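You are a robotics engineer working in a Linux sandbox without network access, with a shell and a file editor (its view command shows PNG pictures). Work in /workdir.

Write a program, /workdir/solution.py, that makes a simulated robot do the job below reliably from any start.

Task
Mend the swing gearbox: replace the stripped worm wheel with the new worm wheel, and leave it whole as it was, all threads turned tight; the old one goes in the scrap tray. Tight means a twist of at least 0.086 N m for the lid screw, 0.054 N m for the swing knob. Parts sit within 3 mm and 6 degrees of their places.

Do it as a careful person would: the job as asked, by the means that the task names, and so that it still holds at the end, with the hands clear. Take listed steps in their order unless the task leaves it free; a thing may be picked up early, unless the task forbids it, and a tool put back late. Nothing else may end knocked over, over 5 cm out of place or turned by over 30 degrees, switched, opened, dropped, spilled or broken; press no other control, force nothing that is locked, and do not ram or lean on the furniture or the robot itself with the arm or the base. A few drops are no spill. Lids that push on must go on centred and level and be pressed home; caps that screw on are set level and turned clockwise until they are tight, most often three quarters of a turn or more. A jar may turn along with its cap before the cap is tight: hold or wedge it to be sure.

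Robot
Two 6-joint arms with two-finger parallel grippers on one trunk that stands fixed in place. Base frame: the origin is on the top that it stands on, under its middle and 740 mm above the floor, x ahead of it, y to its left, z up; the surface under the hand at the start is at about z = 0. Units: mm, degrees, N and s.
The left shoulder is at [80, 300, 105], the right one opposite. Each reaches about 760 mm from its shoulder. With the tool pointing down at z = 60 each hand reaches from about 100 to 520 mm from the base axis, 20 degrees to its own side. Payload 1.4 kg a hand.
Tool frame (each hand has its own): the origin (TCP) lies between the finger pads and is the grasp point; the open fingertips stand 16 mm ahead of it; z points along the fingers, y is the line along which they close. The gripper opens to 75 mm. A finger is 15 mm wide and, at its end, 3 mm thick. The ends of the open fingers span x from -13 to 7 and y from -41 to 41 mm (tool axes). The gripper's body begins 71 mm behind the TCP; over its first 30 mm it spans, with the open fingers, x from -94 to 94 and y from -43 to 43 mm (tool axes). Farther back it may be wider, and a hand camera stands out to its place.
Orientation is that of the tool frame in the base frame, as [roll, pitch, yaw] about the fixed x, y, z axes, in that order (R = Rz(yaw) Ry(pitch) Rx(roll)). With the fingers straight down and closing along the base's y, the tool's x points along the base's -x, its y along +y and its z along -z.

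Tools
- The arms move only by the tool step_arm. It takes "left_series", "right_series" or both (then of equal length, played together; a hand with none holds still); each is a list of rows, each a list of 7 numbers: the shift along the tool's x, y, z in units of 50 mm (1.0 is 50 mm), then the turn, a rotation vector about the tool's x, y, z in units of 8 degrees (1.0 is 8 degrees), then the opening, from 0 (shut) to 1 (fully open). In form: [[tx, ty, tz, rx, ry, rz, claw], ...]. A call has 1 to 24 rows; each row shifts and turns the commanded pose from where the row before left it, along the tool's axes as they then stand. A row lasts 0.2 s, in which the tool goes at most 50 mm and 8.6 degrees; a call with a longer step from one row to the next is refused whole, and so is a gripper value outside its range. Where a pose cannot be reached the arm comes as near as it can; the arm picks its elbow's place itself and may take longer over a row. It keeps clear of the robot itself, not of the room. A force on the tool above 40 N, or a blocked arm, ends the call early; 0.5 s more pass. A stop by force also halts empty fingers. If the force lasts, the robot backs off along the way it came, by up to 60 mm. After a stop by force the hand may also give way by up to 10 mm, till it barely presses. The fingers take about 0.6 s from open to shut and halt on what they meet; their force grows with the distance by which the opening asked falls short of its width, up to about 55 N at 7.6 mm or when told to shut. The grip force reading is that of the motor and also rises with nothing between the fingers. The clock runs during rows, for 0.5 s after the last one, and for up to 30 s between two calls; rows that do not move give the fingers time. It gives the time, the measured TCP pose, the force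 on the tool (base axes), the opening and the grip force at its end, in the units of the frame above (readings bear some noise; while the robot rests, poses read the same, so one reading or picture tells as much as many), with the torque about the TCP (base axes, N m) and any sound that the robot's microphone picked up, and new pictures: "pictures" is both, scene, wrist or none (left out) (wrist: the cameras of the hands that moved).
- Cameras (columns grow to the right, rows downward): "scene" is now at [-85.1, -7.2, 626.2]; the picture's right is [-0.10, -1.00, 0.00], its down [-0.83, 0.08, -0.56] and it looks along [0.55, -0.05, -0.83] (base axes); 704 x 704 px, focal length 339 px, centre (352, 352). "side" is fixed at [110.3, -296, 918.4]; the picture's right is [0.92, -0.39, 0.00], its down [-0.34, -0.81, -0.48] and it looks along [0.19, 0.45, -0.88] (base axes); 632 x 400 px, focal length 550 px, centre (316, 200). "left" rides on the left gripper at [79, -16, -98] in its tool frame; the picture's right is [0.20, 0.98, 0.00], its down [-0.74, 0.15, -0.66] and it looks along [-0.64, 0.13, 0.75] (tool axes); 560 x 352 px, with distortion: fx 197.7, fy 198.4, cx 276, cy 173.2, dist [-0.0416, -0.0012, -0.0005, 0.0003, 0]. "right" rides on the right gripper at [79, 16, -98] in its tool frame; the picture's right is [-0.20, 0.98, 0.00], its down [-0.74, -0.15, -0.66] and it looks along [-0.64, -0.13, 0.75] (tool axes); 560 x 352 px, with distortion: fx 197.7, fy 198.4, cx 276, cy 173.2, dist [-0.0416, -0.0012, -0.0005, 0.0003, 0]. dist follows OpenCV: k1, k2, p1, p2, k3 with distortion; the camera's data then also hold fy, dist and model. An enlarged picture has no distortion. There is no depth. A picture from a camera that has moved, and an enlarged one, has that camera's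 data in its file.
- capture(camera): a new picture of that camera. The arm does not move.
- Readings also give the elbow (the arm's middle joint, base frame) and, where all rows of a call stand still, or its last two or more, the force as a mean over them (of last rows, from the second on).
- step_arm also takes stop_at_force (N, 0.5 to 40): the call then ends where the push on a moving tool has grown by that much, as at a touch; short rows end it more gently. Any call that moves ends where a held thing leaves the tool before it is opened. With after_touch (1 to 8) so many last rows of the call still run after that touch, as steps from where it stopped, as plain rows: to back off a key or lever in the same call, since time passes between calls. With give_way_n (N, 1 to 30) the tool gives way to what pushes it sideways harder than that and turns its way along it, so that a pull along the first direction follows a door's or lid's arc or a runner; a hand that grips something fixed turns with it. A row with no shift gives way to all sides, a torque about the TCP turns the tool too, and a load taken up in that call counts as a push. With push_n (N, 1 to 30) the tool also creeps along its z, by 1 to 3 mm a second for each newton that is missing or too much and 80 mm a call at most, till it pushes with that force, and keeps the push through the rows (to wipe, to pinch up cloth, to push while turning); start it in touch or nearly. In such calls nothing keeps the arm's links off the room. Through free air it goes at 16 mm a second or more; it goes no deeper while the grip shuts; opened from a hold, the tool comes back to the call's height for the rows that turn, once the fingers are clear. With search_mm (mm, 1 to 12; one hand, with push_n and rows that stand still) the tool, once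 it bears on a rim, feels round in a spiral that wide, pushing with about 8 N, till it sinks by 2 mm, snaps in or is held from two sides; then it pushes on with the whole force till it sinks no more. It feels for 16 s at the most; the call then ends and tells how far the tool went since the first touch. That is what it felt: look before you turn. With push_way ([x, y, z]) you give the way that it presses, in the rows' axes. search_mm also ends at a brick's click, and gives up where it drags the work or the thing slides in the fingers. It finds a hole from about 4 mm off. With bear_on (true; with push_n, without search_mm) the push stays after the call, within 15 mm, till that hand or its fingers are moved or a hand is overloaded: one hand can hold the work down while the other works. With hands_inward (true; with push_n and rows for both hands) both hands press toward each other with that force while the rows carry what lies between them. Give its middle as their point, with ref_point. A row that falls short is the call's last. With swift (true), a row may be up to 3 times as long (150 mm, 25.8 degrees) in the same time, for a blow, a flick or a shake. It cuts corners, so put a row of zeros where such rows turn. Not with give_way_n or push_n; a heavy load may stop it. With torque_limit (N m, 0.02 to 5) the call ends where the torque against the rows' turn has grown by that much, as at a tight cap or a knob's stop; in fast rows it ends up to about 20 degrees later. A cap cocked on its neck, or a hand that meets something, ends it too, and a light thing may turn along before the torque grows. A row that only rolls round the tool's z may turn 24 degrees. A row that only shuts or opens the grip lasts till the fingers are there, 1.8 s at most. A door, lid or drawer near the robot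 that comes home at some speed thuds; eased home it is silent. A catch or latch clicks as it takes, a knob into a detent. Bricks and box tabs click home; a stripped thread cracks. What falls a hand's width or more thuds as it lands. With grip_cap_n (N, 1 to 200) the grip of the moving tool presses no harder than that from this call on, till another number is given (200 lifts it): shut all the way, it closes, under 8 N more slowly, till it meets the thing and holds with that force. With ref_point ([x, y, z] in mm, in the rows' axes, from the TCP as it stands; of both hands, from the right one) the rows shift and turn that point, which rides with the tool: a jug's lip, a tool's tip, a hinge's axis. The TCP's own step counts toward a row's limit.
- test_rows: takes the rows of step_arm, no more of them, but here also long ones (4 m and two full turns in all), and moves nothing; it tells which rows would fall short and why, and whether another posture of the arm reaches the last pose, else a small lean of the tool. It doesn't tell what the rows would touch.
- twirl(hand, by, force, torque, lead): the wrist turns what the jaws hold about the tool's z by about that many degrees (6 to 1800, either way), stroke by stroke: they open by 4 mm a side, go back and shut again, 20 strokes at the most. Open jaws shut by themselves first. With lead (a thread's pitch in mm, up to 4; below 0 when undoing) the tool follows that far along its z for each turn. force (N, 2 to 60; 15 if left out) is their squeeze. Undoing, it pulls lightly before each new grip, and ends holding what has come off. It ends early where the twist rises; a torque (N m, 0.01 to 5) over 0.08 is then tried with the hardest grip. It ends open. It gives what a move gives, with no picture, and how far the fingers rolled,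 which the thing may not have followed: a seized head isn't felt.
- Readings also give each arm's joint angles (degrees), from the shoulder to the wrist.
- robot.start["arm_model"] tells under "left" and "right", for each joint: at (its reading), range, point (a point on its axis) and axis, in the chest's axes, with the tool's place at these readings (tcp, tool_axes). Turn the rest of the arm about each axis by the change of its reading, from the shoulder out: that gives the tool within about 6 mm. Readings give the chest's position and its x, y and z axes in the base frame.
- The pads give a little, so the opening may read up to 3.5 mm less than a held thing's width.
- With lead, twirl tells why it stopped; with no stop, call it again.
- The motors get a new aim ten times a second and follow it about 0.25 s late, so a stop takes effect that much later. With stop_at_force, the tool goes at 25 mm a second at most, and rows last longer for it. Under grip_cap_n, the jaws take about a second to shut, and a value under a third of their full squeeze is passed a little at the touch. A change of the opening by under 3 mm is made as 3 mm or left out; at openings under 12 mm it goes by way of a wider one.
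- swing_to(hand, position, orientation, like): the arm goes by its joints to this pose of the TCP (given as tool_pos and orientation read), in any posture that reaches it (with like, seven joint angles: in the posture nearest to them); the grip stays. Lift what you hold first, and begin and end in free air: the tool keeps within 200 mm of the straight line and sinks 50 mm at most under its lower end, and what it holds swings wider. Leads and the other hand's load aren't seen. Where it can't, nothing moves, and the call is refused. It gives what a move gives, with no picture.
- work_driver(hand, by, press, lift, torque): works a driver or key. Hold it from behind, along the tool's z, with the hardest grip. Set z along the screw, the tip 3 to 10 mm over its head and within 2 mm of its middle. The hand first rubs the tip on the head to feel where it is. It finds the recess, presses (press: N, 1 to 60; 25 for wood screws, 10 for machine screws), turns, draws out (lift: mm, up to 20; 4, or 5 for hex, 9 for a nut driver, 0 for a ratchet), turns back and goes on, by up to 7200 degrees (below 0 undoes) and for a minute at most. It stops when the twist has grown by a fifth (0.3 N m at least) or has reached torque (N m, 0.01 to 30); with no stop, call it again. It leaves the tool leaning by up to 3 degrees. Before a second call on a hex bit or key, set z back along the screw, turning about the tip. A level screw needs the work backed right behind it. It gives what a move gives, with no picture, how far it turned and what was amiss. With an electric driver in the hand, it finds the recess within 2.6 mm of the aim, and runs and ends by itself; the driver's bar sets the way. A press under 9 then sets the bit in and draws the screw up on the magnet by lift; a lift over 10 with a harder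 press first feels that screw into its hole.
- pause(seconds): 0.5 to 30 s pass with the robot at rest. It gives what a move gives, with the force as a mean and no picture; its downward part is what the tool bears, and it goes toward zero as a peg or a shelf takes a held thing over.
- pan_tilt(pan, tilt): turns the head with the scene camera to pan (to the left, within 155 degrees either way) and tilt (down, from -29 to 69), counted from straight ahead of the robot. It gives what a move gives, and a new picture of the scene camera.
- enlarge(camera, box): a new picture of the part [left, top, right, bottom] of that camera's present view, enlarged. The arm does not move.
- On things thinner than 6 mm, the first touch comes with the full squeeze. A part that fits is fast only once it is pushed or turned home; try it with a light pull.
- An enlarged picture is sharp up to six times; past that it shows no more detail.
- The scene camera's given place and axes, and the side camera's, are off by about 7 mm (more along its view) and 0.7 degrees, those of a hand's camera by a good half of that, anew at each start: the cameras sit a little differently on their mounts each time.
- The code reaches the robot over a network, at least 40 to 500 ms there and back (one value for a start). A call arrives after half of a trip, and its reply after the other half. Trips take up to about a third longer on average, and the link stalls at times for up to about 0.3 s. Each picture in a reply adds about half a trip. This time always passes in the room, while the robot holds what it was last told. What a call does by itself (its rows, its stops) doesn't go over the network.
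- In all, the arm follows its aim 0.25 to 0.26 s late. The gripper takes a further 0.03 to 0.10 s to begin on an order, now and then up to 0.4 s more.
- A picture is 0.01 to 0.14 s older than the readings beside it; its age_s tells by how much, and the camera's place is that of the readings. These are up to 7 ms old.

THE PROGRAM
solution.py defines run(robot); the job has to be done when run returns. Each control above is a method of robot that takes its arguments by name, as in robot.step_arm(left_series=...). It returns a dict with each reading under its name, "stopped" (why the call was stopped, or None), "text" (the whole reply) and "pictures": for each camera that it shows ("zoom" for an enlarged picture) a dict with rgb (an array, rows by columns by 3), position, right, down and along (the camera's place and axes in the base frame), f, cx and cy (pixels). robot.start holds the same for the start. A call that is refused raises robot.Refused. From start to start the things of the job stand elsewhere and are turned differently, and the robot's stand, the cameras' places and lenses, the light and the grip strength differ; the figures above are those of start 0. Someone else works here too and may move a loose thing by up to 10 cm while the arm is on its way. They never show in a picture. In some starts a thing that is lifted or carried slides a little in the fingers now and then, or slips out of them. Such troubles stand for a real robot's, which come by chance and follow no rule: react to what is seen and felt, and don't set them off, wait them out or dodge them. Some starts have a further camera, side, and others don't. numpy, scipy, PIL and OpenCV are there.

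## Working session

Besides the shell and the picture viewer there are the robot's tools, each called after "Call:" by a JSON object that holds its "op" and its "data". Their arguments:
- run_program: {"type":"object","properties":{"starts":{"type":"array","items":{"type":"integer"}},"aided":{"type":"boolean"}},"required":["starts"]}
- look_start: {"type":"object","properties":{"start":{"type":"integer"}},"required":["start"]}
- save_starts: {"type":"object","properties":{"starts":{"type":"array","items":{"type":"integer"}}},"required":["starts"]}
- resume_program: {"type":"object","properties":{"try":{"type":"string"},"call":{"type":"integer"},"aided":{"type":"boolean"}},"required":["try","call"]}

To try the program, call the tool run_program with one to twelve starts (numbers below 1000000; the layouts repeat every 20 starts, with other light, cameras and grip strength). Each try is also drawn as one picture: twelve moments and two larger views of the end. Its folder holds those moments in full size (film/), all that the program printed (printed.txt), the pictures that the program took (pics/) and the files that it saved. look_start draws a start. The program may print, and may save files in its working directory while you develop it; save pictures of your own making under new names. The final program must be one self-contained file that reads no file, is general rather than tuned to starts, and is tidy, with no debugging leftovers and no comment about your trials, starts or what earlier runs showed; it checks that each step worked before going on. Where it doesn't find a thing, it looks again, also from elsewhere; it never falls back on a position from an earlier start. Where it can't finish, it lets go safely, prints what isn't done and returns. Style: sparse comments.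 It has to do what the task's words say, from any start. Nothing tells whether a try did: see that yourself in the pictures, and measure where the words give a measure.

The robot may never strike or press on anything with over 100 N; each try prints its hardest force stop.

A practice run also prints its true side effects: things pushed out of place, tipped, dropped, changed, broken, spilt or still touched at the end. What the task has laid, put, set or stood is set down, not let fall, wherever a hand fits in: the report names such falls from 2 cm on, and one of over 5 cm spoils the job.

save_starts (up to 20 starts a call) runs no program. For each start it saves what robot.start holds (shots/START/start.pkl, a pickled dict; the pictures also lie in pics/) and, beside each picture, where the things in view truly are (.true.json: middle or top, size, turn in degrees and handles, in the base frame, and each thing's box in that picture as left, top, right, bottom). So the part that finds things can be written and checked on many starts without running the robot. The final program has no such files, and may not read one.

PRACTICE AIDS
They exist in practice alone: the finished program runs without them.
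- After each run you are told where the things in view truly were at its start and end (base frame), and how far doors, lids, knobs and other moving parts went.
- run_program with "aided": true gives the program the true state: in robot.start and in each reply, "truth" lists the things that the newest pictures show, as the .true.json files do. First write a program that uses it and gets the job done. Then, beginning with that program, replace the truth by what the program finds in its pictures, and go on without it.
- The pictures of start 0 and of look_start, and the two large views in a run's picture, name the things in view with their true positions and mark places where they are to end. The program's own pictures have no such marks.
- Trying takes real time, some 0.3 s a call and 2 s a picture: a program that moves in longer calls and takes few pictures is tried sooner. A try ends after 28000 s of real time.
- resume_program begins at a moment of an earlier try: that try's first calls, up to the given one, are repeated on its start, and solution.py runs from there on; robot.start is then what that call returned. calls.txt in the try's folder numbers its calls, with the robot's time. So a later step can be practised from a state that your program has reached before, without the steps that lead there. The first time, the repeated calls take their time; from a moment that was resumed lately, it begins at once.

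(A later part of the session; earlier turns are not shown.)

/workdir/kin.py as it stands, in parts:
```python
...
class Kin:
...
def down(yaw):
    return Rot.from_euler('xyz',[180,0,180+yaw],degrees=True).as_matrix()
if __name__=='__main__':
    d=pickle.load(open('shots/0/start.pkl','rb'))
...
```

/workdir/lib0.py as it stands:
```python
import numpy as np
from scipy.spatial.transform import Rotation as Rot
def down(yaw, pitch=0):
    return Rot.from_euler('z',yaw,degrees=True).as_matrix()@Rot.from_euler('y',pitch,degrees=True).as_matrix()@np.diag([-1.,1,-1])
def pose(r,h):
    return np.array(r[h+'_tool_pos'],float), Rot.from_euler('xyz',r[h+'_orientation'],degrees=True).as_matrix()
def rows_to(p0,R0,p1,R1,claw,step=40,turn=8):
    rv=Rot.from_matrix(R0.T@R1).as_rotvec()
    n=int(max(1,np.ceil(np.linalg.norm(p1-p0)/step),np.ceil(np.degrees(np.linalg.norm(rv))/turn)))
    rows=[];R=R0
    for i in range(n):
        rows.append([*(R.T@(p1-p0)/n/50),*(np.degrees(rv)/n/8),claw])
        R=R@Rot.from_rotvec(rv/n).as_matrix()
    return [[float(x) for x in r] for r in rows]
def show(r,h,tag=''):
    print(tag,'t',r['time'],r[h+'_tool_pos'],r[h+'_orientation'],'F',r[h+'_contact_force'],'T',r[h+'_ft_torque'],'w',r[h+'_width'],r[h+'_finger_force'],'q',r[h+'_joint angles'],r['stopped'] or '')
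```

Call:
{"op": "run_program", "data": {"starts": [5], "aided": true}}

```text
start 5: the program ran to its end; ended at 38 s after 37 calls; force stops 0; side effects: none; picture: runs/004_start5/film.png
truly, at the start (base frame, mm): new worm wheel middle [186.0, 71.0, 18.0], turned -29.0 degrees; gearbox lid middle [270.0, 5.0, 43.0], turned -90.0 degrees; lid screw middle [270.0, -33.0, 55.0], turned -90.0 degrees; swing knob middle [267.0, 29.0, 69.0], turned -90.0 degrees; scrap top [375.0, 175.0, 16.0], turned -90.0 degrees; scrap tray middle [375.0, 175.0, 23.0], turned -90.0 degrees; gearbox housing middle [270.0, 12.0, 40.0], turned -90.0 degrees; gearbox board middle [315.0, 5.0, 13.0], turned -90.0 degrees; gearbox leaflet middle [595.0, 5.0, 133.0], turned -90.0 degrees
truly, at the end (base frame, mm): new worm wheel middle [186.0, 71.0, 18.0], turned -29.0 degrees; gearbox lid middle [270.0, 5.0, 43.0], turned -90.0 degrees; lid screw middle [270.0, -33.0, 55.0], turned -90.0 degrees; swing knob middle [267.0, 29.0, 69.0], turned -90.0 degrees; scrap top [375.0, 175.0, 16.0], turned -90.0 degrees; gearbox housing middle [270.0, 12.0, 40.0], turned -90.0 degrees; gearbox board middle [315.0, 5.0, 13.0], turned -90.0 degrees; scrap tray middle [375.0, 175.0, 23.0], turned -90.0 degrees; gearbox leaflet middle [595.0, 5.0, 133.0], turned -90.0 degrees
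4.9 0.0 q [56.7, 37.3, 0.0, 54.2, 85.6, 89.5, 12.2] 
1 1 t 22.5 [268.1, 37.5, 126.7] [178.9, 2.8, -135.5] F [-5.1, -9.6, -5.1] T [0.27, -0.1, 0.01] w 74.9 0.0 q [56.8, 37.4, 0.0, 54.0, 85.6, 89.5, 12.2] 
1 -1 t 23.5 [268.1, 37.5, 126.2] [178.9, 2.8, -135.5] F [-5.7, -9.2, -4.8] T [0.3, -0.11, 0.0] w 74.9 0.0 q [56.8, 37.4, 0.0, 54.0, 85.6, 89.5, 12.2] 
1 -1 t 24.6 [268.7, 37.9, 126.6] [178.8, 2.9, -135.5] F [-5.4, -7.9, -3.0] T [0.24, -0.15, -0.03] w 74.9 0.1 q [56.7, 37.5, 0.0, 53.9, 85.6, 89.5, 12.2] 
1 -1 t 25.6 [268.9, 37.8, 126.6] [178.9, 2.9, -135.5] F [-2.4, -4.6, -2.7] T [0.24, -0.07, -0.03] w 74.9 0.1 q [56.7, 37.5, 0.0, 53.8, 85.6, 89.5, 12.2] 
1 -1 t 26.6 [269.5, 37.4, 126.6] [178.9, 2.9, -135.6] F [-3.9, -6.0, -4.2] T [0.26, -0.11, -0.04] w 74.9 0.0 q [56.6, 37.5, 0.0, 53.9, 85.6, 89.5, 12.2] 
1 -1 t 27.6 [270.0, 37.2, 126.6] [178.9, 2.9, -135.6] F [-3.4, -5.9, -4.4] T [0.23, -0.12, -0.06] w 74.9 0.0 q [56.5, 37.5, 0.0, 53.9, 85.6, 89.5, 12.1] 
2 1 t 28.6 [269.9, 37.3, 126.6] [178.9, 2.9, -135.6] F [-2.2, -1.4, 0.2] T [0.22, -0.07, -0.02] w 74.9 0.1 q [56.6, 37.5, 0.0, 53.8, 85.6, 89.5, 12.2] 
2 1 t 29.6 [270.2, 36.9, 126.5] [178.9, 2.9, -135.6] F [-3.6, -4.6, -2.4] T [0.19, -0.09, -0.04] w 74.9 0.0 q [56.5, 37.5, 0.0, 53.9, 85.6, 89.5, 12.1] 
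2 1 t 30.6 [270.1, 37.0, 126.4] [178.9, 2.9, -135.6] F [-4.1, -5.6, -2.5] T [0.26, -0.07, -0.01] w 74.9 0.0 q [56.5, 37.5, 0.0, 53.9, 85.5, 89.5, 12.1] 
2 1 t 31.6 [270.1, 37.1, 126.3] [178.9, 2.9, -135.6] F [-1.6, -1.9, -0.1] T [0.19, -0.06, -0.07] w 74.9 0.0 q [56.5, 37.5, 0.0, 53.9, 85.5, 89.5, 12.1] 
2 1 t 32.6 [270.4, 37.0, 126.3] [178.9, 2.9, -135.6] F [0.3, 0.2, 1.7] T [0.14, -0.05, -0.05] w 74.9 0.1 q [56.5, 37.5, 0.0, 53.9, 85.5, 89.5, 12.1] 
2 -1 t 33.7 [270.2, 37.0, 126.2] [178.9, 2.9, -135.6] F [-3.4, -4.6, -1.9] T [0.18, -0.11, -0.05] w 74.9 0.0 q [56.5, 37.5, 0.0, 53.9, 85.5, 89.5, 12.1] 
2 -1 t 34.7 [270.2, 37.0, 126.1] [178.9, 2.9, -135.6] F [-3.2, -5.1, -1.6] T [0.21, -0.07, -0.05] w 74.9 0.1 q [56.5, 37.5, 0.0, 53.9, 85.5, 89.5, 12.1] 
2 -1 t 35.7 [270.4, 36.9, 126.2] [178.9, 2.9, -135.7] F [-2.6, -2.3, -0.5] T [0.24, -0.11, -0.05] w 74.9 0.0 q [56.5, 37.5, 0.0, 53.9, 85.5, 89.5, 12.1] 
2 -1 t 36.7 [270.4, 36.8, 126.1] [178.9, 2.9, -135.7] F [-2.7, -3.6, -1.3] T [0.24, -0.1, -0.04] w 74.9 0.1 q [56.5, 37.5, 0.0, 53.9, 85.5, 89.5, 12.1] 
2 -1 t 37.8 [270.6, 36.7, 126.1] [178.9, 2.9, -135.6] F [-3.4, -4.9, -2.1] T [0.26, -0.1, -0.04] w 74.9 0.0 q [56.5, 37.5, 0.0, 53.9, 85.5, 89.5, 12.1]
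```

```bash
cd /workdir; head -45 runs/004_start5/printed.txt | cut -c1-230; ls runs/004_start5/pics
```

```text
/workdir/runs/004_start5 True 3.13.15 (main, Aug  5 2026, 12:25:43) [GCC 15.3.0]
 t 0.0 [307.1, -294.4, 129.2] [179.3, 0.3, 179.9] F [0.4, -0.3, -0.5] T [0.02, -0.02, 0.0] w 74.9 0.1 q [0.7, 3.8, 0.0, 99.7, 76.2, 89.4, 0.8] 
zero t 1.4 [307.1, -294.4, 129.2] [179.3, 0.3, 179.9] F [-0.3, -0.4, -0.7] T [0.04, 0.03, -0.01] w 74.9 0.1 q [0.7, 3.8, 0.0, 99.7, 76.2, 89.4, 0.8] 
zero t 2.4 [307.1, -294.4, 129.2] [179.3, 0.3, 179.9] F [0.8, -0.7, 0.2] T [-0.02, -0.01, 0.0] w 74.9 0.2 q [0.7, 3.8, 0.0, 99.7, 76.2, 89.4, 0.8] 
go t 5.0 [268.7, 34.5, 124.8] [178.9, 2.3, -135.9] F [-5.5, -6.8, -4.0] T [0.11, -0.1, 0.0] w 74.9 0.1 q [56.5, 37.2, 0.0, 54.8, 85.6, 89.5, 12.3] 
time: 5.0
left_tool_pos: [397.1, 293.8, 122.2]
left_orientation: [-179.2, -0.8, -179.7]
left_contact_force: [-0.4, 0.1, 0.9]
left_ft_torque: [-0.01, 0.0, -0.02]
left_width: 74.9
left_finger_force: 0.1
left_joint angles: [0.6, 25.3, 0.0, 74.3, 81.2, 89.2, 0.8]
left_elbow: [193.0, 298.9, 343.9]
right_tool_pos: [268.7, 34.5, 124.8]
right_orientation: [178.9, 2.3, -135.9]
right_contact_force: [-5.5, -6.8, -4.0]
right_ft_torque: [0.11, -0.1, 0.0]
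right_width: 74.9
right_finger_force: 0.1
right_joint angles: [56.5, 37.2, 0.0, 54.8, 85.6, 89.5, 12.3]
right_elbow: [159.0, -150.0, 315.1]
right joints allow a turn about the tool's z of: [110.0, 0.0]
chest position: [-0.1, -0.0, 105.0]
chest axes: [[1.0, 0.0, 0.0], [0.0, 1.0, 0.0], [0.0, 0.0, 1.0]]
head pan, tilt: [6.8, 59.6]
zero t 6.3 [268.4, 34.6, 124.9] [179.0, 2.3, -135.7] F [-4.9, -6.6, -5.3] T [0.23, -0.09, -0.05] w 74.9 0.1 q [56.5, 37.3, 0.0, 54.7, 85.6, 89.5, 12.2] 
zero t 7.3 [268.5, 34.7, 124.9] [179.0, 2.3, -135.7] F [-5.4, -7.1, -4.1] T [0.19, -0.07, -0.05] w 74.9 0.1 q [56.5, 37.3, 0.0, 54.7, 85.6, 89.5, 12.2] 
0 1 t 8.4 [268.4, 34.8, 124.9] [179.0, 2.3, -135.7] F [-5.1, -7.6, -4.9] T [0.27, -0.08, -0.07] w 74.9 0.1 q [56.5, 37.3, 0.0, 54.7, 85.6, 89.5, 12.2] 
0 1 t 9.4 [268.4, 34.9, 125.1] [178.9, 2.3, -135.7] F [-1.4, -2.2, -1.4] T [0.21, -0.05, -0.05] w 74.9 0.0 q [56.5, 37.3, 0.0, 54.6, 85.6, 89.5, 12.2] 
0 1 t 10.4 [268.6, 34.8, 125.2] [178.9, 2.3, -135.7] F [-1.6, -1.7, -1.0] T [0.22, -0.05, -0.08] w 74.9 0.1 q [56.5, 37.3, 0.0, 54.6, 85.6, 89.5, 12.2] 
0 1 t 11.4 [267.7, 34.4, 124.4] [179.0, 2.1, -135.6] F [2.4, 4.9, 1.7] T [0.21, -0.07, -0.05] w 74.9 0.1 q [56.6, 37.3, 0.0, 54.8, 85.7, 89.5, 12.2] 
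0 1 t 12.4 [267.7, 34.3, 124.3] [179.0, 2.1, -135.6] F [2.2, 3.9, 1.7] T [0.2, -0.04, -0.08] w 74.9 0.1 q [56.6, 37.3, 0.0, 54.8, 85.6, 89.5, 12.2] 
0 -1 t 13.4 [267.6, 34.2, 124.1] [179.0, 2.0, -135.6] F [2.0, 2.6, 2.5] T [0.19, -0.03, -0.06] w 74.9 0.0 q [56.6, 37.3, 0.0, 54.9, 85.6, 89.5, 12.2] 
0 -1 t 14.4 [267.6, 34.1, 123.9] [179.0, 2.0, -135.6] F [-0.9, -0.2, -0.5] T [0.19, -0.06, -0.02] w 74.9 0.2 q [56.6, 37.3, 0.0, 54.9, 85.6, 89.5, 12.2] 
0 -1 t 15.4 [267.5, 34.1, 123.7] [179.0, 2.0, -135.6] F [-3.9, -5.2, -3.8] T [0.24, -0.07, -0.05] w 74.9 0.0 q [56.6, 37.3, 0.0, 55.0, 85.6, 89.5, 12.2] 
0 -1 t 16.4 [268.0, 34.1, 123.9] [179.0, 2.1, -135.7] F [-5.7, -7.4, -5.2] T [0.24, -0.08, -0.1] w 74.9 0.1 q [56.5, 37.3, 0.0, 54.9, 85.6, 89.5, 12.2] 
0 -1 t 17.5 [268.9, 34.9, 125.3] [178.9, 2.4, -135.7] F [-6.1, -8.8, -5.5] T [0.21, -0.08, -0.06] w 74.9 0.0 q [56.5, 37.3, 0.0, 54.6, 85.6, 89.5, 12.2] 
1 1 t 18.4 [268.7, 35.1, 125.4] [178.9, 2.4, -135.6] F [-5.0, -6.3, -3.8] T [0.24, -0.08, 0.0] w 74.9 0.0 q [56.5, 37.3, 0.0, 54.5, 85.6, 89.5, 12.2] 
1 1 t 19.4 [268.1, 35.8, 125.3] [178.9, 2.4, -135.5] F [-5.9, -7.6, -5.0] T [0.25, -0.07, -0.01] w 74.9 0.0 q [56.6, 37.3, 0.0, 54.5, 85.6, 89.5, 12.2] 
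1 1 t 20.4 [267.9, 36.1, 125.5] [178.9, 2.5, -135.5] F [-5.2, -8.9, -6.0] T [0.23, -0.09, -0.07] w 74.9 0.0 q [56.7, 37.3, 0.0, 54.4, 85.6, 89.5, 12.2] 
1 1 t 21.5 [268.0, 37.0, 126.3] [178.9, 2.7, -135.5] F [-5.5, -10.1, -5.3] T [0.25, -0.1, -0.01] w 74.9 0.0 q [56.7, 37.3, 0.0, 54.2, 85.6, 89.5, 12.2] 
1 1 t 22.5 [268.1, 37.5, 126.7] [178.9, 2.8, -135.5] F [-5.1, -9.6, -5.1] T [0.27, -0.1, 0.01] w 74.9 0.0 q [56.8, 37.4, 0.0, 54.0, 85.6, 89.5, 12.2] 
1 -1 t 23.5 [268.1, 37.5, 126.2] [178.9, 2.8, -135.5] F [-5.7, -9.2, -4.8] T [0.3, -0.11, 0.0] w 74.9 0.0 q [56.8, 37.4, 0.0, 54.0, 85.6, 89.5, 12.2] 
1 -1 t 24.6 [268.7, 37.9, 126.6] [178.8, 2.9, -135.5] F [-5.4, -7.9, -3.0] T [0.24, -0.15, -0.03] w 74.9 0.1 q [56.7, 37.5, 0.0, 53.9, 85.6, 89.5, 12.2] 
000_left.json
000_left.png
000_right.json
000_right.png
000_scene.json
000_scene.png
000_side.json
000_side.png
001_zoom.json
001_zoom.png
004_right.json
004_right.png
004_scene.json
004_scene.png
043_zoom.json
043_zoom.png
```

View /workdir/runs/004_start5/film.png

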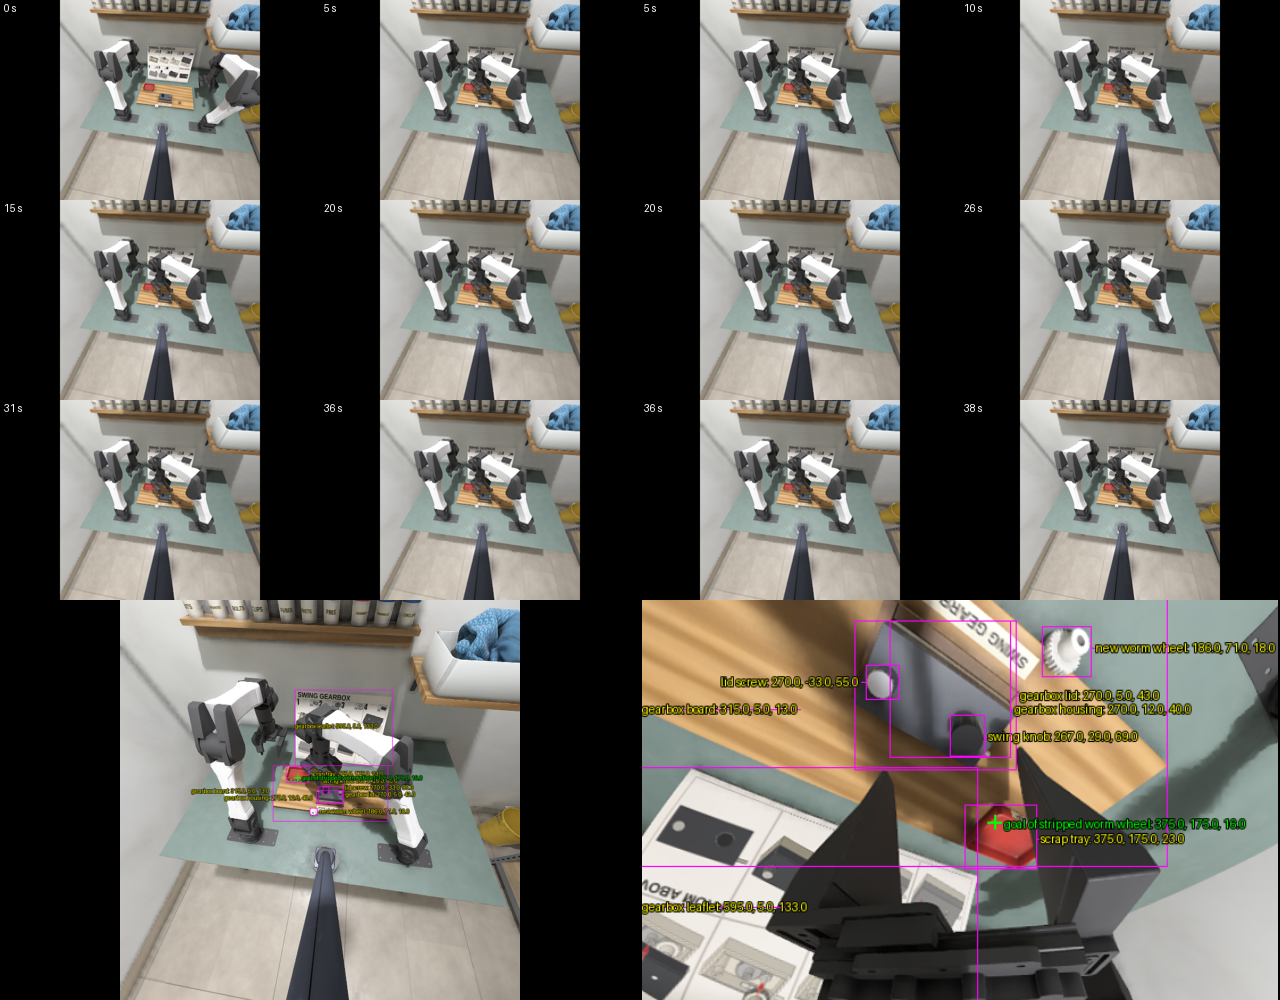

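```bash
cd /workdir; cat > mont.py <<'EOF'
import sys, cv2, numpy as np
def mont(files,out,cols=2,scale=1.0,label=True):
    ims=[cv2.imread(f) if isinstance(f,str) else f for f in files]
    ims=[cv2.resize(i,None,fx=scale,fy=scale,interpolation=cv2.INTER_AREA if scale<1 else cv2.INTER_CUBIC) for i in ims]
    H=max(i.shape[0] for i in ims);W=max(i.shape[1] for i in ims)
    rows=(len(ims)+cols-1)//cols
    g=np.zeros((rows*H,cols*W,3),np.uint8)
    for k,i in enumerate(ims):
        y,x=k//cols*H,k%cols*W
        g[y:y+i.shape[0],x:x+i.shape[1]]=i
        if label and isinstance(files[k],str): cv2.putText(g,files[k].split('/')[-1][:-4],(x+3,y+14),0,0.45,(0,255,255),1)
    cv2.imwrite(out,g)
if __name__=='__main__':
    mont(sys.argv[4:],sys.argv[1],int(sys.argv[2]),float(sys.argv[3]))
EOF
python3 mont.py pics/m.png 2 1 runs/004_start5/pics/{001_zoom,004_right,043_zoom}.png; cat runs/004_start5/pics/043_zoom.json; cat runs/004_start5/pics/004_right.json
```

```text
{"position": [200.5, -10.9, 220.8], "right": [-0.5394, 0.8415, 0.029], "down": [0.6202, 0.3739, 0.6896], "along": [0.5695, 0.39, -0.7236], "f": 376.6, "cx": 271.8, "cy": 285.6, "age_s": 0.027}{"position": [199.2, -12.2, 220.1], "right": [-0.5354, 0.8442, 0.0259], "down": [0.6266, 0.3764, 0.6824], "along": [0.5664, 0.3817, -0.7305], "f": 197.7, "cx": 276.0, "cy": 173.2, "fy": 198.4, "dist": [-0.0416, -0.0012, -0.0005, 0.0003, 0], "model": "radial", "age_s": 0.024}
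```

View /workdir/pics/m.png

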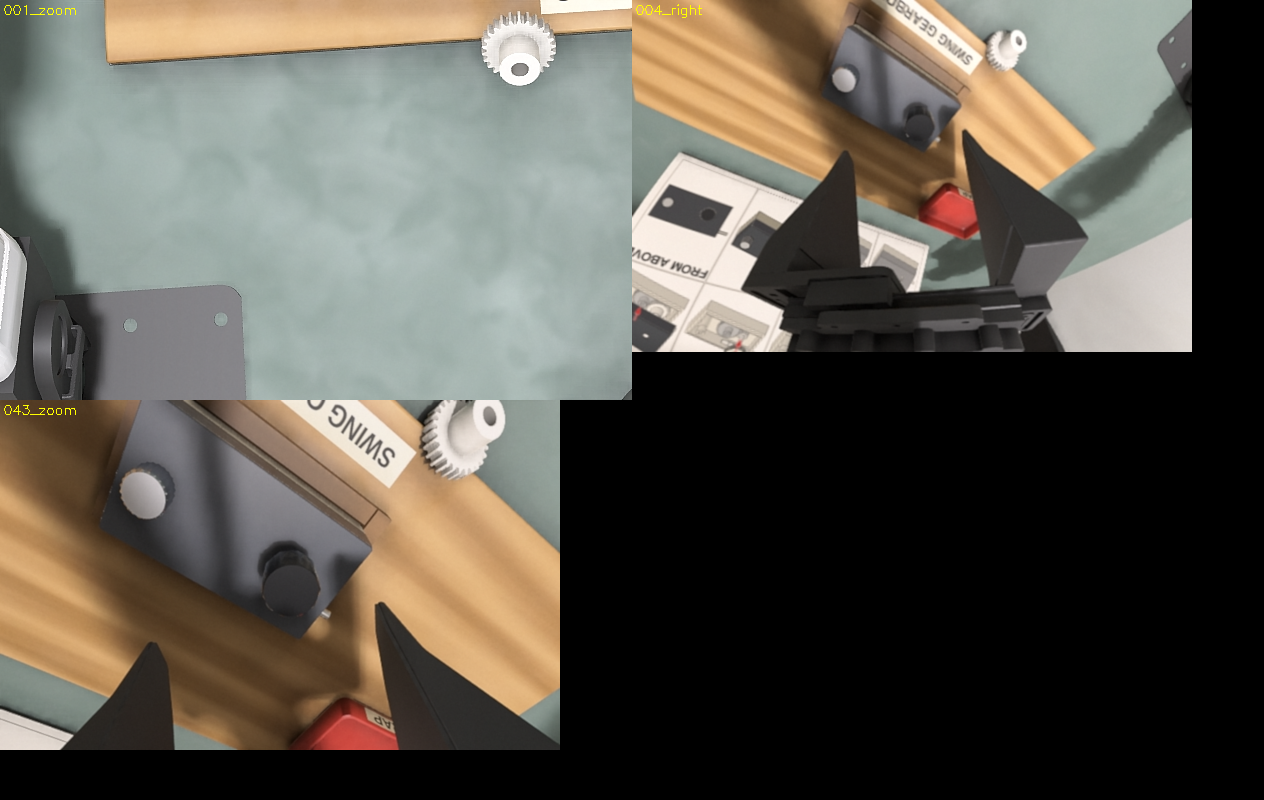

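```bash
cd /workdir; cat > t1.py <<'EOF'
from kin import *
np.set_printoptions(precision=2,suppress=True,linewidth=160)
for s in (0,1,3,5,18):
  d=pickle.load(open(f'shots/{s}/start.pkl','rb'))
  for side in ('right','left'):
    k=Kin(d,side)
    q=np.array([0,0,0,90,90,90,0.])
    P=k.pt.copy();A=k.ax.copy();tcp=k.tcp.copy();R=k.R.T.copy()
    for j in (6,5,4,3,1,0):
        r=Rot.from_rotvec(k.ax[j]/np.linalg.norm(k.ax[j])*np.radians(q[j]-k.at[j])).as_matrix()
        P[j+1:]=(P[j+1:]-k.pt[j])@r.T+k.pt[j];A[j+1:]=A[j+1:]@r.T;tcp=r@(tcp-k.pt[j])+k.pt[j];R=r@R
    print(s,side,P[[0,1,3,4,5,6]].round(1).tolist(),tcp, np.degrees(Rot.from_matrix(R@down(0).T).as_rotvec()))
print(A)
EOF
python3 t1.py
```

```text
0 right [[60.2, -299.9, 64.2], [80.2, -299.9, 105.1], [80.2, -299.9, 369.1], [325.1, -299.8, 429.1], [364.7, -299.9, 355.2], [325.2, -299.9, 319.9]] [ 281.22 -299.89  188.87] [ 0. -0. -0.]
0 left [[60.2, 300.1, 64.2], [80.2, 300.1, 105.1], [80.2, 300.0, 369.2], [325.2, 300.0, 429.2], [364.6, 300.0, 355.1], [325.2, 300.0, 319.9]] [281.12 300.12 188.82] [-0.  0.  0.]
1 right [[60.1, -300.1, 64.0], [80.1, -300.1, 104.9], [80.1, -300.0, 368.9], [325.1, -300.0, 429.0], [364.5, -300.1, 354.9], [325.1, -300.1, 319.7]] [ 281.08 -300.1   188.67] [-0.   -0.01  0.  ]
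1 left [[60.1, 299.9, 64.0], [80.1, 299.9, 104.9], [80.1, 299.9, 368.9], [325.1, 299.9, 429.0], [364.5, 299.9, 354.9], [325.1, 299.9, 319.6]] [281.11 299.88 188.59] [-0.01 -0.    0.  ]
3 right [[60.0, -299.9, 64.2], [80.0, -299.9, 105.1], [80.0, -299.9, 369.1], [325.0, -299.9, 429.1], [364.5, -299.9, 355.0], [325.0, -300.0, 319.7]] [ 280.99 -299.97  188.76] [-0.    0.01 -0.  ]
3 left [[60.0, 300.1, 64.2], [80.0, 300.1, 105.1], [80.0, 300.0, 369.1], [325.0, 300.1, 429.1], [364.5, 300.1, 355.1], [325.0, 300.1, 319.9]] [280.93 300.11 188.79] [-0.    0.01  0.01]
5 right [[59.9, -300.0, 64.1], [79.9, -300.0, 105.0], [79.8, -300.0, 369.1], [324.9, -299.9, 429.0], [364.4, -299.9, 355.1], [324.9, -300.0, 319.7]] [ 280.86 -300.05  188.77] [-0.    0.01  0.  ]
5 left [[59.9, 300.0, 64.1], [79.9, 300.0, 105.0], [79.9, 300.0, 369.0], [324.9, 299.9, 429.0], [364.4, 300.0, 354.9], [324.9, 300.0, 319.7]] [280.86 299.96 188.73] [-0.    0.01 -0.  ]
18 right [[59.9, -300.1, 64.0], [79.9, -300.1, 104.9], [79.9, -300.1, 369.0], [324.9, -300.1, 429.0], [364.4, -300.1, 354.9], [324.9, -300.1, 319.7]] [ 280.92 -300.11  188.63] [-0. -0. -0.]
18 left [[59.9, 299.9, 64.0], [79.9, 299.9, 104.9], [79.9, 299.8, 369.0], [324.9, 299.8, 429.0], [364.4, 300.0, 354.9], [324.9, 299.9, 319.6]] [280.9  299.95 188.68] [ 0. -0.  0.]
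[[ 0.  0. -1.]
 [-0.  1.  0.]
 [ 0.  0.  0.]
 [-0.  1. -0.]
 [-0.  1. -0.]
 [ 1.  0. -0.]
 [ 0. -0.  1.]]
```

```bash
cd /workdir; cat > lib1.py <<'EOF'
import numpy as np, pickle
from scipy.spatial.transform import Rotation as Rot
from lib0 import *
J=[0,1,3,4,5,6]
def rot(v): return Rot.from_rotvec(v).as_matrix()
def log(R): return Rot.from_matrix(R).as_rotvec()
class Chain:
    def __init__(s,start,side):
        m=start['arm_model'][side]; c=np.array(start['chest position'],float)
        s.at=np.radians(m['at'])[J]; s.lim=np.radians(m['range'])[J]
        s.pt=np.array(m['point'])[J]+c; a=np.array(m['axis'])[J]; s.ax=a/np.linalg.norm(a,axis=1)[:,None]
        s.tcp=np.array(m['tcp'])+c; s.R=Rot.from_matrix(np.array(m['tool_axes']).T).as_matrix()
    def fk(s,q,jac=False):
        R=np.eye(3);t=np.zeros(3);A=[];P=[]
        rs=Rot.from_rotvec(s.ax*(q-s.at)[:,None]).as_matrix()
        for j in range(6):
            A.append(R@s.ax[j]);P.append(R@s.pt[j]+t)
            t=t+R@(s.pt[j]-rs[j]@s.pt[j]);R=R@rs[j]
        p=R@s.tcp+t
        if jac:
            A=np.array(A);return p,R@s.R,np.vstack([np.cross(A,p-np.array(P)).T,A.T])
        return p,R@s.R
    def ik(s,p,R,q):
        q=np.array(q,float)
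        for _ in range(40):
            a,b,Jc=s.fk(q,True)
            e=np.r_[p-a,200*log(R@b.T)]; Jc[3:]*=200
            if np.abs(e).max()<1e-4: break
            d=np.linalg.solve(Jc.T@Jc+4*np.eye(6),Jc.T@e)
            q+=d*min(1,0.3/np.abs(d).max())
        return q
def proj(c,X):
    d=np.asarray(X,float)-c['position']
    z=d@c['along']
    return np.stack([c['cx']+c['f']*(d@c['right'])/z,c['cy']+c['f']*(d@c['down'])/z],-1)
def eul(R): return [float(x) for x in Rot.from_matrix(R).as_euler('xyz',degrees=True)]
def strip(r): return {k:v for k,v in r.items() if k!='pictures'}
EOF
cat > solution.py <<'EOF'
import sys
sys.path.insert(0,'/workdir')
from lib1 import *
def run(robot):
    r=robot.start; h='right'; ch=Chain(r,h); sc=r['pictures']['scene']; sd=r['pictures']['side']
    L=[]
    print(robot.test_rows(right_series=[[0,0,0,0,0,0,1]])['text'])
    print(robot.test_rows(right_series=[[-10,0,0,0,0,0,1]])['text'])
    u=proj(sc,[270,-20,30]); robot.enlarge(camera='scene',box=[u[0]-58,u[1]-58,u[0]+58,u[1]+58])
    u=proj(sd,[270,5,30]); robot.enlarge(camera='side',box=[u[0]-60,u[1]-38,u[0]+60,u[1]+38])
    p=np.array([267,10,115.]);R=down(60)
    r=robot.swing_to(hand=h,position=list(p),orientation=eul(R)); show(r,h,'swing'); print(r['text'])
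    q0=ch.ik(p,R,np.radians(r[h+'_joint angles'])[J]); qc=q0.copy()
    sg=np.array([1,1,1,-1,1,1.])
    seq=list(np.arange(1,7)*0.4)+list(2.4-np.arange(1,13)*0.4)+list(-2.4+np.arange(1,13)*0.4)+[0]
    for a in seq:
        qn=q0+np.radians(a)*sg
        r=robot.step_arm(right_series=rows_to(*ch.fk(qc),*ch.fk(qn),1)); qc=qn
        r=robot.pause(seconds=0.6)
        z=robot.enlarge(camera=h,box=[110,0,450,214])
        L.append(dict(qc=qc.copy(),r=strip(r),pic=z['pictures']['zoom']))
    pickle.dump(L,open('sysid.pkl','wb'))
    # finger views
    for R in (np.array([[0,0,-1],[1,0,0],[0,1,0.]]).T, np.array([[-1,0,0],[0,0,1],[0,1,0.]]).T):
        R=R.copy()
        if np.linalg.det(R)<0: R[:,1]*=-1
        p=np.array([260,0,230.])
        try:
            r=robot.swing_to(hand=h,position=list(p),orientation=eul(R)); show(r,h,'swing')
        except robot.Refused as e:
            print(e); continue
        u=proj(sc,p+[0,-40,0]); robot.enlarge(camera='scene',box=[u[0]-60,u[1]-60,u[0]+60,u[1]+60])
        u=proj(sd,p+[0,-40,0]); robot.enlarge(camera='side',box=[u[0]-80,u[1]-50,u[0]+80,u[1]+50])
    r=robot.step_arm(right_series=[[0,0,0,0,0,0,0]],pictures='wrist'); show(r,h)
    u=proj(sc,p+[0,-40,0]); robot.enlarge(camera='scene',box=[u[0]-60,u[1]-60,u[0]+60,u[1]+60])
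EOF
```

```text
(no output)
```

Call:
{"op": "run_program", "data": {"starts": [0], "aided": true}}

```text
start 0: the program ran to its end; ended at 87 s after 106 calls; force stops 0; side effects: none; picture: runs/005_start0/film.png
truly, at the start (base frame, mm): new worm wheel middle [198.0, -11.0, 23.0], turned 170.0 degrees; gearbox lid middle [270.0, 5.0, 43.0], turned -90.0 degrees; lid screw middle [270.0, -33.0, 55.0], turned -90.0 degrees; swing knob middle [267.0, 29.0, 69.0], turned -90.0 degrees; scrap top [373.0, 68.0, 16.0], turned 143.0 degrees; scrap tray middle [373.0, 68.0, 23.0], turned 143.0 degrees; gearbox housing middle [270.0, 12.0, 40.0], turned -90.0 degrees; gearbox board middle [315.0, 5.0, 13.0], turned -90.0 degrees; gearbox leaflet middle [595.0, 5.0, 133.0], turned -90.0 degrees
truly, at the end (base frame, mm): new worm wheel middle [198.0, -11.0, 23.0], turned 170.0 degrees; gearbox lid middle [270.0, 5.0, 43.0], turned -90.0 degrees; lid screw middle [270.0, -33.0, 55.0], turned -90.0 degrees; swing knob middle [267.0, 29.0, 69.0], turned -90.0 degrees; scrap top [373.0, 68.0, 16.0], turned 143.0 degrees; gearbox housing middle [270.0, 12.0, 40.0], turned -90.0 degrees; gearbox board middle [315.0, 5.0, 13.0], turned -90.0 degrees; scrap tray middle [373.0, 68.0, 23.0], turned 143.0 degrees; gearbox leaflet middle [595.0, 5.0, 133.0], turned -90.0 degrees
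every row is in reach
right hand would fall short: row 1 (row 1: joint 4 at its end (1 is at the shoulder); short by 369.0 mm and 0.0 degrees; no clear posture reaches the last pose from here)
swing t 2.4 [262.5, 14.2, 116.2] [179.6, 1.2, -120.3] F [-5.2, -6.9, -3.2] T [0.08, 0.03, -0.08] w 74.9 0.0 q [57.3, 32.6, 0.0, 64.3, 81.9, 89.6, -2.4] 
time: 2.4
left_tool_pos: [397.4, 294.6, 143.7]
left_orientation: [-179.3, -0.7, -179.8]
left_contact_force: [0.2, -0.1, 0.1]
left_ft_torque: [0.01, 0.03, 0.03]
left_width: 74.9
left_finger_force: 0.0
left_joint angles: [0.5, 25.9, 0.0, 68.6, 86.2, 89.3, 0.7]
left_elbow: [195.1, 299.0, 343.1]
right_tool_pos: [262.5, 14.2, 116.2]
right_orientation: [179.6, 1.2, -120.3]
right_contact_force: [-5.2, -6.9, -3.2]
right_ft_torque: [0.08, 0.03, -0.08]
right_width: 74.9
right_finger_force: 0.0
right_joint angles: [57.3, 32.6, 0.0, 64.3, 81.9, 89.6, -2.4]
right_elbow: [147.9, -163.0, 327.0]
chest position: [0.2, 0.1, 105.1]
chest axes: [[1.0, 0.0001, 0.0], [-0.0001, 1.0, 0.0], [0.0, 0.0, 1.0]]
head pan, tilt: [-5.5, 56.3]
swing t 82.2 [263.9, 1.8, 222.8] [135.8, 87.2, -135.6] F [1.8, 3.3, 2.8] T [-0.06, -0.01, -0.05] w 74.9 0.0 q [34.2, -20.1, 0.0, 141.4, -27.9, 35.6, -0.8] 
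swing t 84.2 [260.0, 1.2, 227.4] [90.6, 3.6, 179.6] F [-1.4, 0.3, 1.2] T [-0.04, 0.04, -0.08] w 74.9 0.1 q [29.0, -6.5, 0.0, 142.4, -44.7, 29.5, 85.4] 
 t 86.1 [259.4, 1.2, 231.6] [90.2, 0.6, 179.7] F [-0.8, 0.6, 2.1] T [-0.07, 0.02, -0.01] w 0.0 42.0 q [29.0, -6.5, 0.0, 142.4, -45.5, 29.3, 89.0]
```

```bash
cd /workdir; ls runs/005_start0/pics/*.png | tail -9 | tr '\n' ' '; python3 mont.py pics/m.png 3 0.8 $(ls runs/005_start0/pics/*.png | tail -6)
cat > t2.py <<'EOF'
from lib1 import *
np.set_printoptions(precision=2,suppress=True,linewidth=200)
d=pickle.load(open('shots/0/start.pkl','rb')); ch=Chain(d,'right')
L=pickle.load(open('runs/005_start0/sysid.pkl','rb'))
for l in L:
    r=l['r']; p,R=pose(r,'right'); q=ch.ik(p,R,np.radians(r['right_joint angles'])[J])
    _,_,Jc=ch.fk(q,True); tau=Jc.T@np.r_[np.array(r['right_contact_force'])/1000,r['right_ft_torque']]
    print(np.degrees(l['qc']-L[-1]['qc'])[0].round(1), np.degrees(q-L[-1]['qc']), np.degrees(l['qc']-q), tau)
EOF
python3 t2.py
```

```text
runs/005_start0/pics/106_zoom.png runs/005_start0/pics/109_zoom.png runs/005_start0/pics/112_zoom.png runs/005_start0/pics/115_zoom.png runs/005_start0/pics/116_zoom.png runs/005_start0/pics/118_zoom.png runs/005_start0/pics/119_zoom.png runs/005_start0/pics/120_right.png runs/005_start0/pics/122_zoom.png 0.4 [ 0.42 -0.91  0.86 -0.54 -0.22  0.92] [-0.02  1.31 -0.46  0.14  0.62 -0.52] [-0.32  0.49  1.64  1.45  0.07  0.06]
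0.8 [ 0.66 -0.16  0.8  -0.56  0.5   0.96] [ 0.14  0.96  0.   -0.24  0.3  -0.16] [-0.2   0.18  0.94  0.92  0.02 -0.03]
1.2 [ 0.9   0.33  1.17 -0.92  0.62  0.9 ] [ 0.3   0.87  0.03 -0.28  0.58  0.3 ] [-0.17 -0.06  0.71  0.81 -0.01 -0.  ]
1.6 [ 1.38  0.5   1.37 -1.61  1.11  1.08] [0.22 1.1  0.23 0.01 0.49 0.52] [-0.39 -0.92 -0.63  0.06  0.19 -0.15]
2.0 [ 1.69  1.13  1.46 -1.64  1.53  1.49] [ 0.31  0.87  0.54 -0.36  0.47  0.51] [-0.29 -0.75 -0.47  0.1   0.13 -0.07]
2.4 [ 2.07  1.35  1.69 -1.79  1.73  1.77] [ 0.33  1.05  0.71 -0.61  0.67  0.63] [-0.27 -0.4   0.37  0.77  0.05 -0.12]
2.0 [ 2.03  1.35  1.69 -1.69  1.74  1.73] [-0.03  0.65  0.31 -0.31  0.26  0.27] [-0.33  0.02  0.64  0.69  0.15 -0.12]
1.6 [ 1.75  1.3   1.7  -1.75  1.64  1.65] [-0.15  0.3  -0.1   0.15 -0.04 -0.05] [ 0.22  0.34  0.85  0.65 -0.08  0.07]
1.2 [ 1.53  1.29  1.14 -1.37  1.53  1.73] [-0.33 -0.09  0.06  0.17 -0.33 -0.53] [0.03 0.07 0.14 0.07 0.01 0.08]
0.8 [ 1.18  1.23  1.14 -1.3   1.33  1.58] [-0.38 -0.43 -0.34  0.5  -0.53 -0.78] [ 0.01  0.61  0.76  0.33 -0.01  0.09]
0.4 [ 0.78  1.13  1.18 -0.95  0.86  0.98] [-0.38 -0.73 -0.78  0.55 -0.46 -0.58] [-0.06  0.91  1.1   0.48  0.04  0.07]
0.0 [ 0.36  1.05  0.59 -0.36  0.56  0.76] [-0.36 -1.05 -0.59  0.36 -0.56 -0.76] [-0.12  0.95  0.88  0.21  0.05  0.08]
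-0.4 [-0.17  1.03  0.41 -0.14  0.07  0.03] [-0.23 -1.43 -0.81  0.54 -0.47 -0.43] [ 0.26  0.49 -0.19 -0.62 -0.09  0.07]
-0.8 [-0.52  0.58 -0.57  0.81 -0.35 -0.21] [-0.28 -1.38 -0.23 -0.01 -0.45 -0.59] [-0.11  0.31 -0.55 -0.85  0.08  0.1 ]
-1.2 [-1.03  0.14 -0.81  1.12 -0.67 -0.83] [-0.17 -1.34 -0.39  0.08 -0.53 -0.37] [ 0.39  0.62 -0.23 -0.76 -0.12  0.06]
-1.6 [-1.22  0.06 -0.99  1.29 -0.78 -0.82] [-0.38 -1.66 -0.61  0.31 -0.82 -0.78] [ 0.3   1.16  0.31 -0.6  -0.09  0.11]
-2.0 [-1.72 -0.37 -1.31  1.7  -1.5  -1.52] [-0.28 -1.63 -0.69  0.3  -0.5  -0.48] [ 0.19  0.96  0.32 -0.4  -0.03  0.08]
-2.4 [-2.08 -1.22 -1.3   1.69 -1.88 -1.78] [-0.32 -1.18 -1.1   0.71 -0.52 -0.62] [-0.03  0.64  0.09 -0.41  0.03  0.1 ]
-2.0 [-1.91 -1.17 -1.38  1.71 -1.78 -1.81] [-0.09 -0.83 -0.62  0.29 -0.22 -0.19] [-0.4   1.09  1.02  0.27  0.17 -0.  ]
-1.6 [-1.77 -1.12 -1.46  1.63 -1.79 -1.67] [ 0.17 -0.48 -0.14 -0.03  0.19  0.07] [-0.04 -0.02 -0.76 -0.83  0.03 -0.03]
-1.2 [-1.48 -1.08 -1.48  1.6  -1.69 -1.59] [ 0.28 -0.12  0.28 -0.4   0.49  0.39] [-0.1  -0.76 -1.03 -0.54  0.01 -0.03]
-0.8 [-1.07 -0.99 -1.15  1.04 -1.29 -1.27] [ 0.27  0.19  0.35 -0.24  0.49  0.47] [-0.35 -0.76 -1.32 -0.84  0.12 -0.14]
-0.4 [-0.71 -1.03 -0.67  0.77 -0.88 -1.21] [ 0.31  0.63  0.27 -0.37  0.48  0.81] [ 0.   -0.74 -0.77 -0.25 -0.   -0.1 ]
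0.0 [-0.28 -0.9  -0.34  0.28 -0.47 -0.58] [ 0.28  0.9   0.34 -0.28  0.47  0.58] [-0.22 -0.48 -0.09  0.29  0.05 -0.07]
0.4 [ 0.03 -0.78 -0.22  0.01 -0.16 -0.17] [ 0.37  1.18  0.62 -0.41  0.56  0.57] [ 0.04 -0.9  -0.52  0.13 -0.02 -0.09]
0.8 [ 0.58 -0.14 -0.22 -0.06  0.28 -0.02] [ 0.22  0.94  1.02 -0.74  0.52  0.82] [-0.47 -0.64 -0.46  0.03  0.22 -0.15]
1.2 [ 0.82  0.13  0.94 -0.8   0.61  0.62] [ 0.38  1.07  0.26 -0.4   0.59  0.58] [-0.24 -0.16  0.53  0.72  0.09 -0.11]
1.6 [ 1.36  0.36  0.98 -1.19  1.21  0.86] [ 0.24  1.24  0.62 -0.41  0.39  0.74] [-0.15 -0.54 -0.26  0.17  0.08 -0.09]
2.0 [ 1.75  0.92  1.46 -1.53  1.63  1.45] [ 0.25  1.08  0.54 -0.47  0.37  0.55] [-0.16 -0.39  0.23  0.6   0.06 -0.11]
2.4 [ 2.11  1.08  1.89 -2.01  1.82  1.91] [ 0.29  1.32  0.51 -0.39  0.58  0.49] [-0.33 -0.68 -0.15  0.4   0.13 -0.13]
0.0 [ 0.33  0.78  0.38 -0.18  0.44  0.73] [-0.33 -0.78 -0.38  0.18 -0.44 -0.73] [ 0.29  1.03  1.33  0.61 -0.12  0.15]
```

View /workdir/pics/m.png

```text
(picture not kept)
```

```bash
cd /workdir; cat > solution.py <<'EOF'
import sys
sys.path.insert(0,'/workdir')
from lib1 import *
np.set_printoptions(precision=2,suppress=True,linewidth=200)
def run(robot):
    r=robot.start; h='right'; ch=Chain(r,h)
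    rng=np.random.default_rng(0)
    p=np.array([267,10,125.]);R=down(60)
    r=robot.swing_to(hand=h,position=list(p),orientation=eul(R))
    q0=ch.ik(p,R,np.radians(r[h+'_joint angles'])[J]); st={'qc':q0.copy()}
    def play(qs):
        rows=[]
        for q in qs:
            rr=rows_to(*ch.fk(st['qc']),*ch.fk(q),1,step=50,turn=8.5); assert len(rr)==1
            rows+=rr; st['qc']=q
        r=robot.step_arm(right_series=rows)
        return r
    D=np.radians([0.35,1.25,0.65,0.45,0.55,0.65])
    sg=np.array([1,1,1,1,1,1.])
    L=[]
    for name,a0,a1,n,hold,sg in [('A',2.0,0.6,22,1,[1,1,1,1,1,1]),('B',2.0,0.6,22,1,[1,1,-1,1,1,1]),('C',1.6,0.6,11,2,[1,1,1,1,1,1]),('D',1.6,0.6,11,2,[1,1,-1,1,1,1]),('E',3.0,0.8,22,1,[1,1,1,-1,1,1]),('F',2.0,0.8,10,1,[1,1,1,-1,1,1])]:
        E=[];P=[]
        for k in range(10):
            pt=p+rng.uniform(-5,5,3); qt=ch.ik(pt,R,q0)
            qs=[]
            for i,a in enumerate(np.linspace(a0,a1,n)):
                qs+=[qt+D*np.array(sg)*a*(-1)**i]*hold
            r=play(qs+[qt])
            pm,Rm=pose(r,h); q=ch.ik(pm,Rm,qt)
            r2=robot.pause(seconds=1.5); pm2,_=pose(r2,h)
            E.append(np.degrees(q-qt));P.append(np.r_[pm-pt,np.linalg.norm(pm2-pm)])
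        print(name,'q mean',np.mean(E,0),'sd',np.std(E,0),'p mean',np.mean(P,0),'sd',np.std(P,0))
EOF
```

```text
(no output)
```

Call:
{"op": "run_program", "data": {"starts": [0], "aided": true}}

```text
start 0: the program crashed; ended at 2 s after 1 calls; force stops 0; side effects: none; picture: runs/006_start0/film.png
truly, at the start (base frame, mm): new worm wheel middle [198.0, -11.0, 23.0], turned 170.0 degrees; gearbox lid middle [270.0, 5.0, 43.0], turned -90.0 degrees; lid screw middle [270.0, -33.0, 55.0], turned -90.0 degrees; swing knob middle [267.0, 29.0, 69.0], turned -90.0 degrees; scrap top [373.0, 68.0, 16.0], turned 143.0 degrees; scrap tray middle [373.0, 68.0, 23.0], turned 143.0 degrees; gearbox housing middle [270.0, 12.0, 40.0], turned -90.0 degrees; gearbox board middle [315.0, 5.0, 13.0], turned -90.0 degrees; gearbox leaflet middle [595.0, 5.0, 133.0], turned -90.0 degrees
truly, at the end (base frame, mm): new worm wheel middle [198.0, -11.0, 23.0], turned 170.0 degrees; gearbox lid middle [270.0, 5.0, 43.0], turned -90.0 degrees; lid screw middle [270.0, -33.0, 55.0], turned -90.0 degrees; swing knob middle [267.0, 29.0, 69.0], turned -90.0 degrees; scrap top [373.0, 68.0, 16.0], turned 143.0 degrees; gearbox housing middle [270.0, 12.0, 40.0], turned -90.0 degrees; gearbox board middle [315.0, 5.0, 13.0], turned -90.0 degrees; scrap tray middle [373.0, 68.0, 23.0], turned 143.0 degrees; gearbox leaflet middle [595.0, 5.0, 133.0], turned -90.0 degrees
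Traceback (most recent call last):
  File "solution.py", line 28, in run
    r=play(qs+[qt])
  File "solution.py", line 14, in play
    rr=rows_to(*ch.fk(st['qc']),*ch.fk(q),1,step=50,turn=8.5); assert len(rr)==1
                                                                      ^^^^^^^^^^
AssertionError
```

```bash
cd /workdir; python3 - <<'EOF'
s=open('solution.py').read()
import re
a=s.index("    for name,a0"); b=s.index("\n",a)
s=s[:a]+"    for name,a0,a1,n,hold,sg in [('A',2.0,0.6,22,1,[1,1,-1,-1,1,1]),('B',2.0,0.6,22,1,[1,1,-1,1,1,1]),('C',1.6,0.6,11,2,[1,1,1,-1,1,1]),('D',1.6,0.6,11,2,[1,1,-1,1,1,1]),('E',2.0,0.8,22,1,[1,1,1,-1,1,1]),('F',2.0,0.8,10,1,[1,1,-1,1,1,1])]:"+s[b:]
s=s.replace("; assert len(rr)==1","").replace("robot.step_arm(right_series=rows)","robot.step_arm(right_series=rows[:24])\n        if len(rows)>24: print('long',len(rows)); r=robot.step_arm(right_series=rows[24:])")
open('solution.py','w').write(s)
EOF
```

```text
(no output)
```

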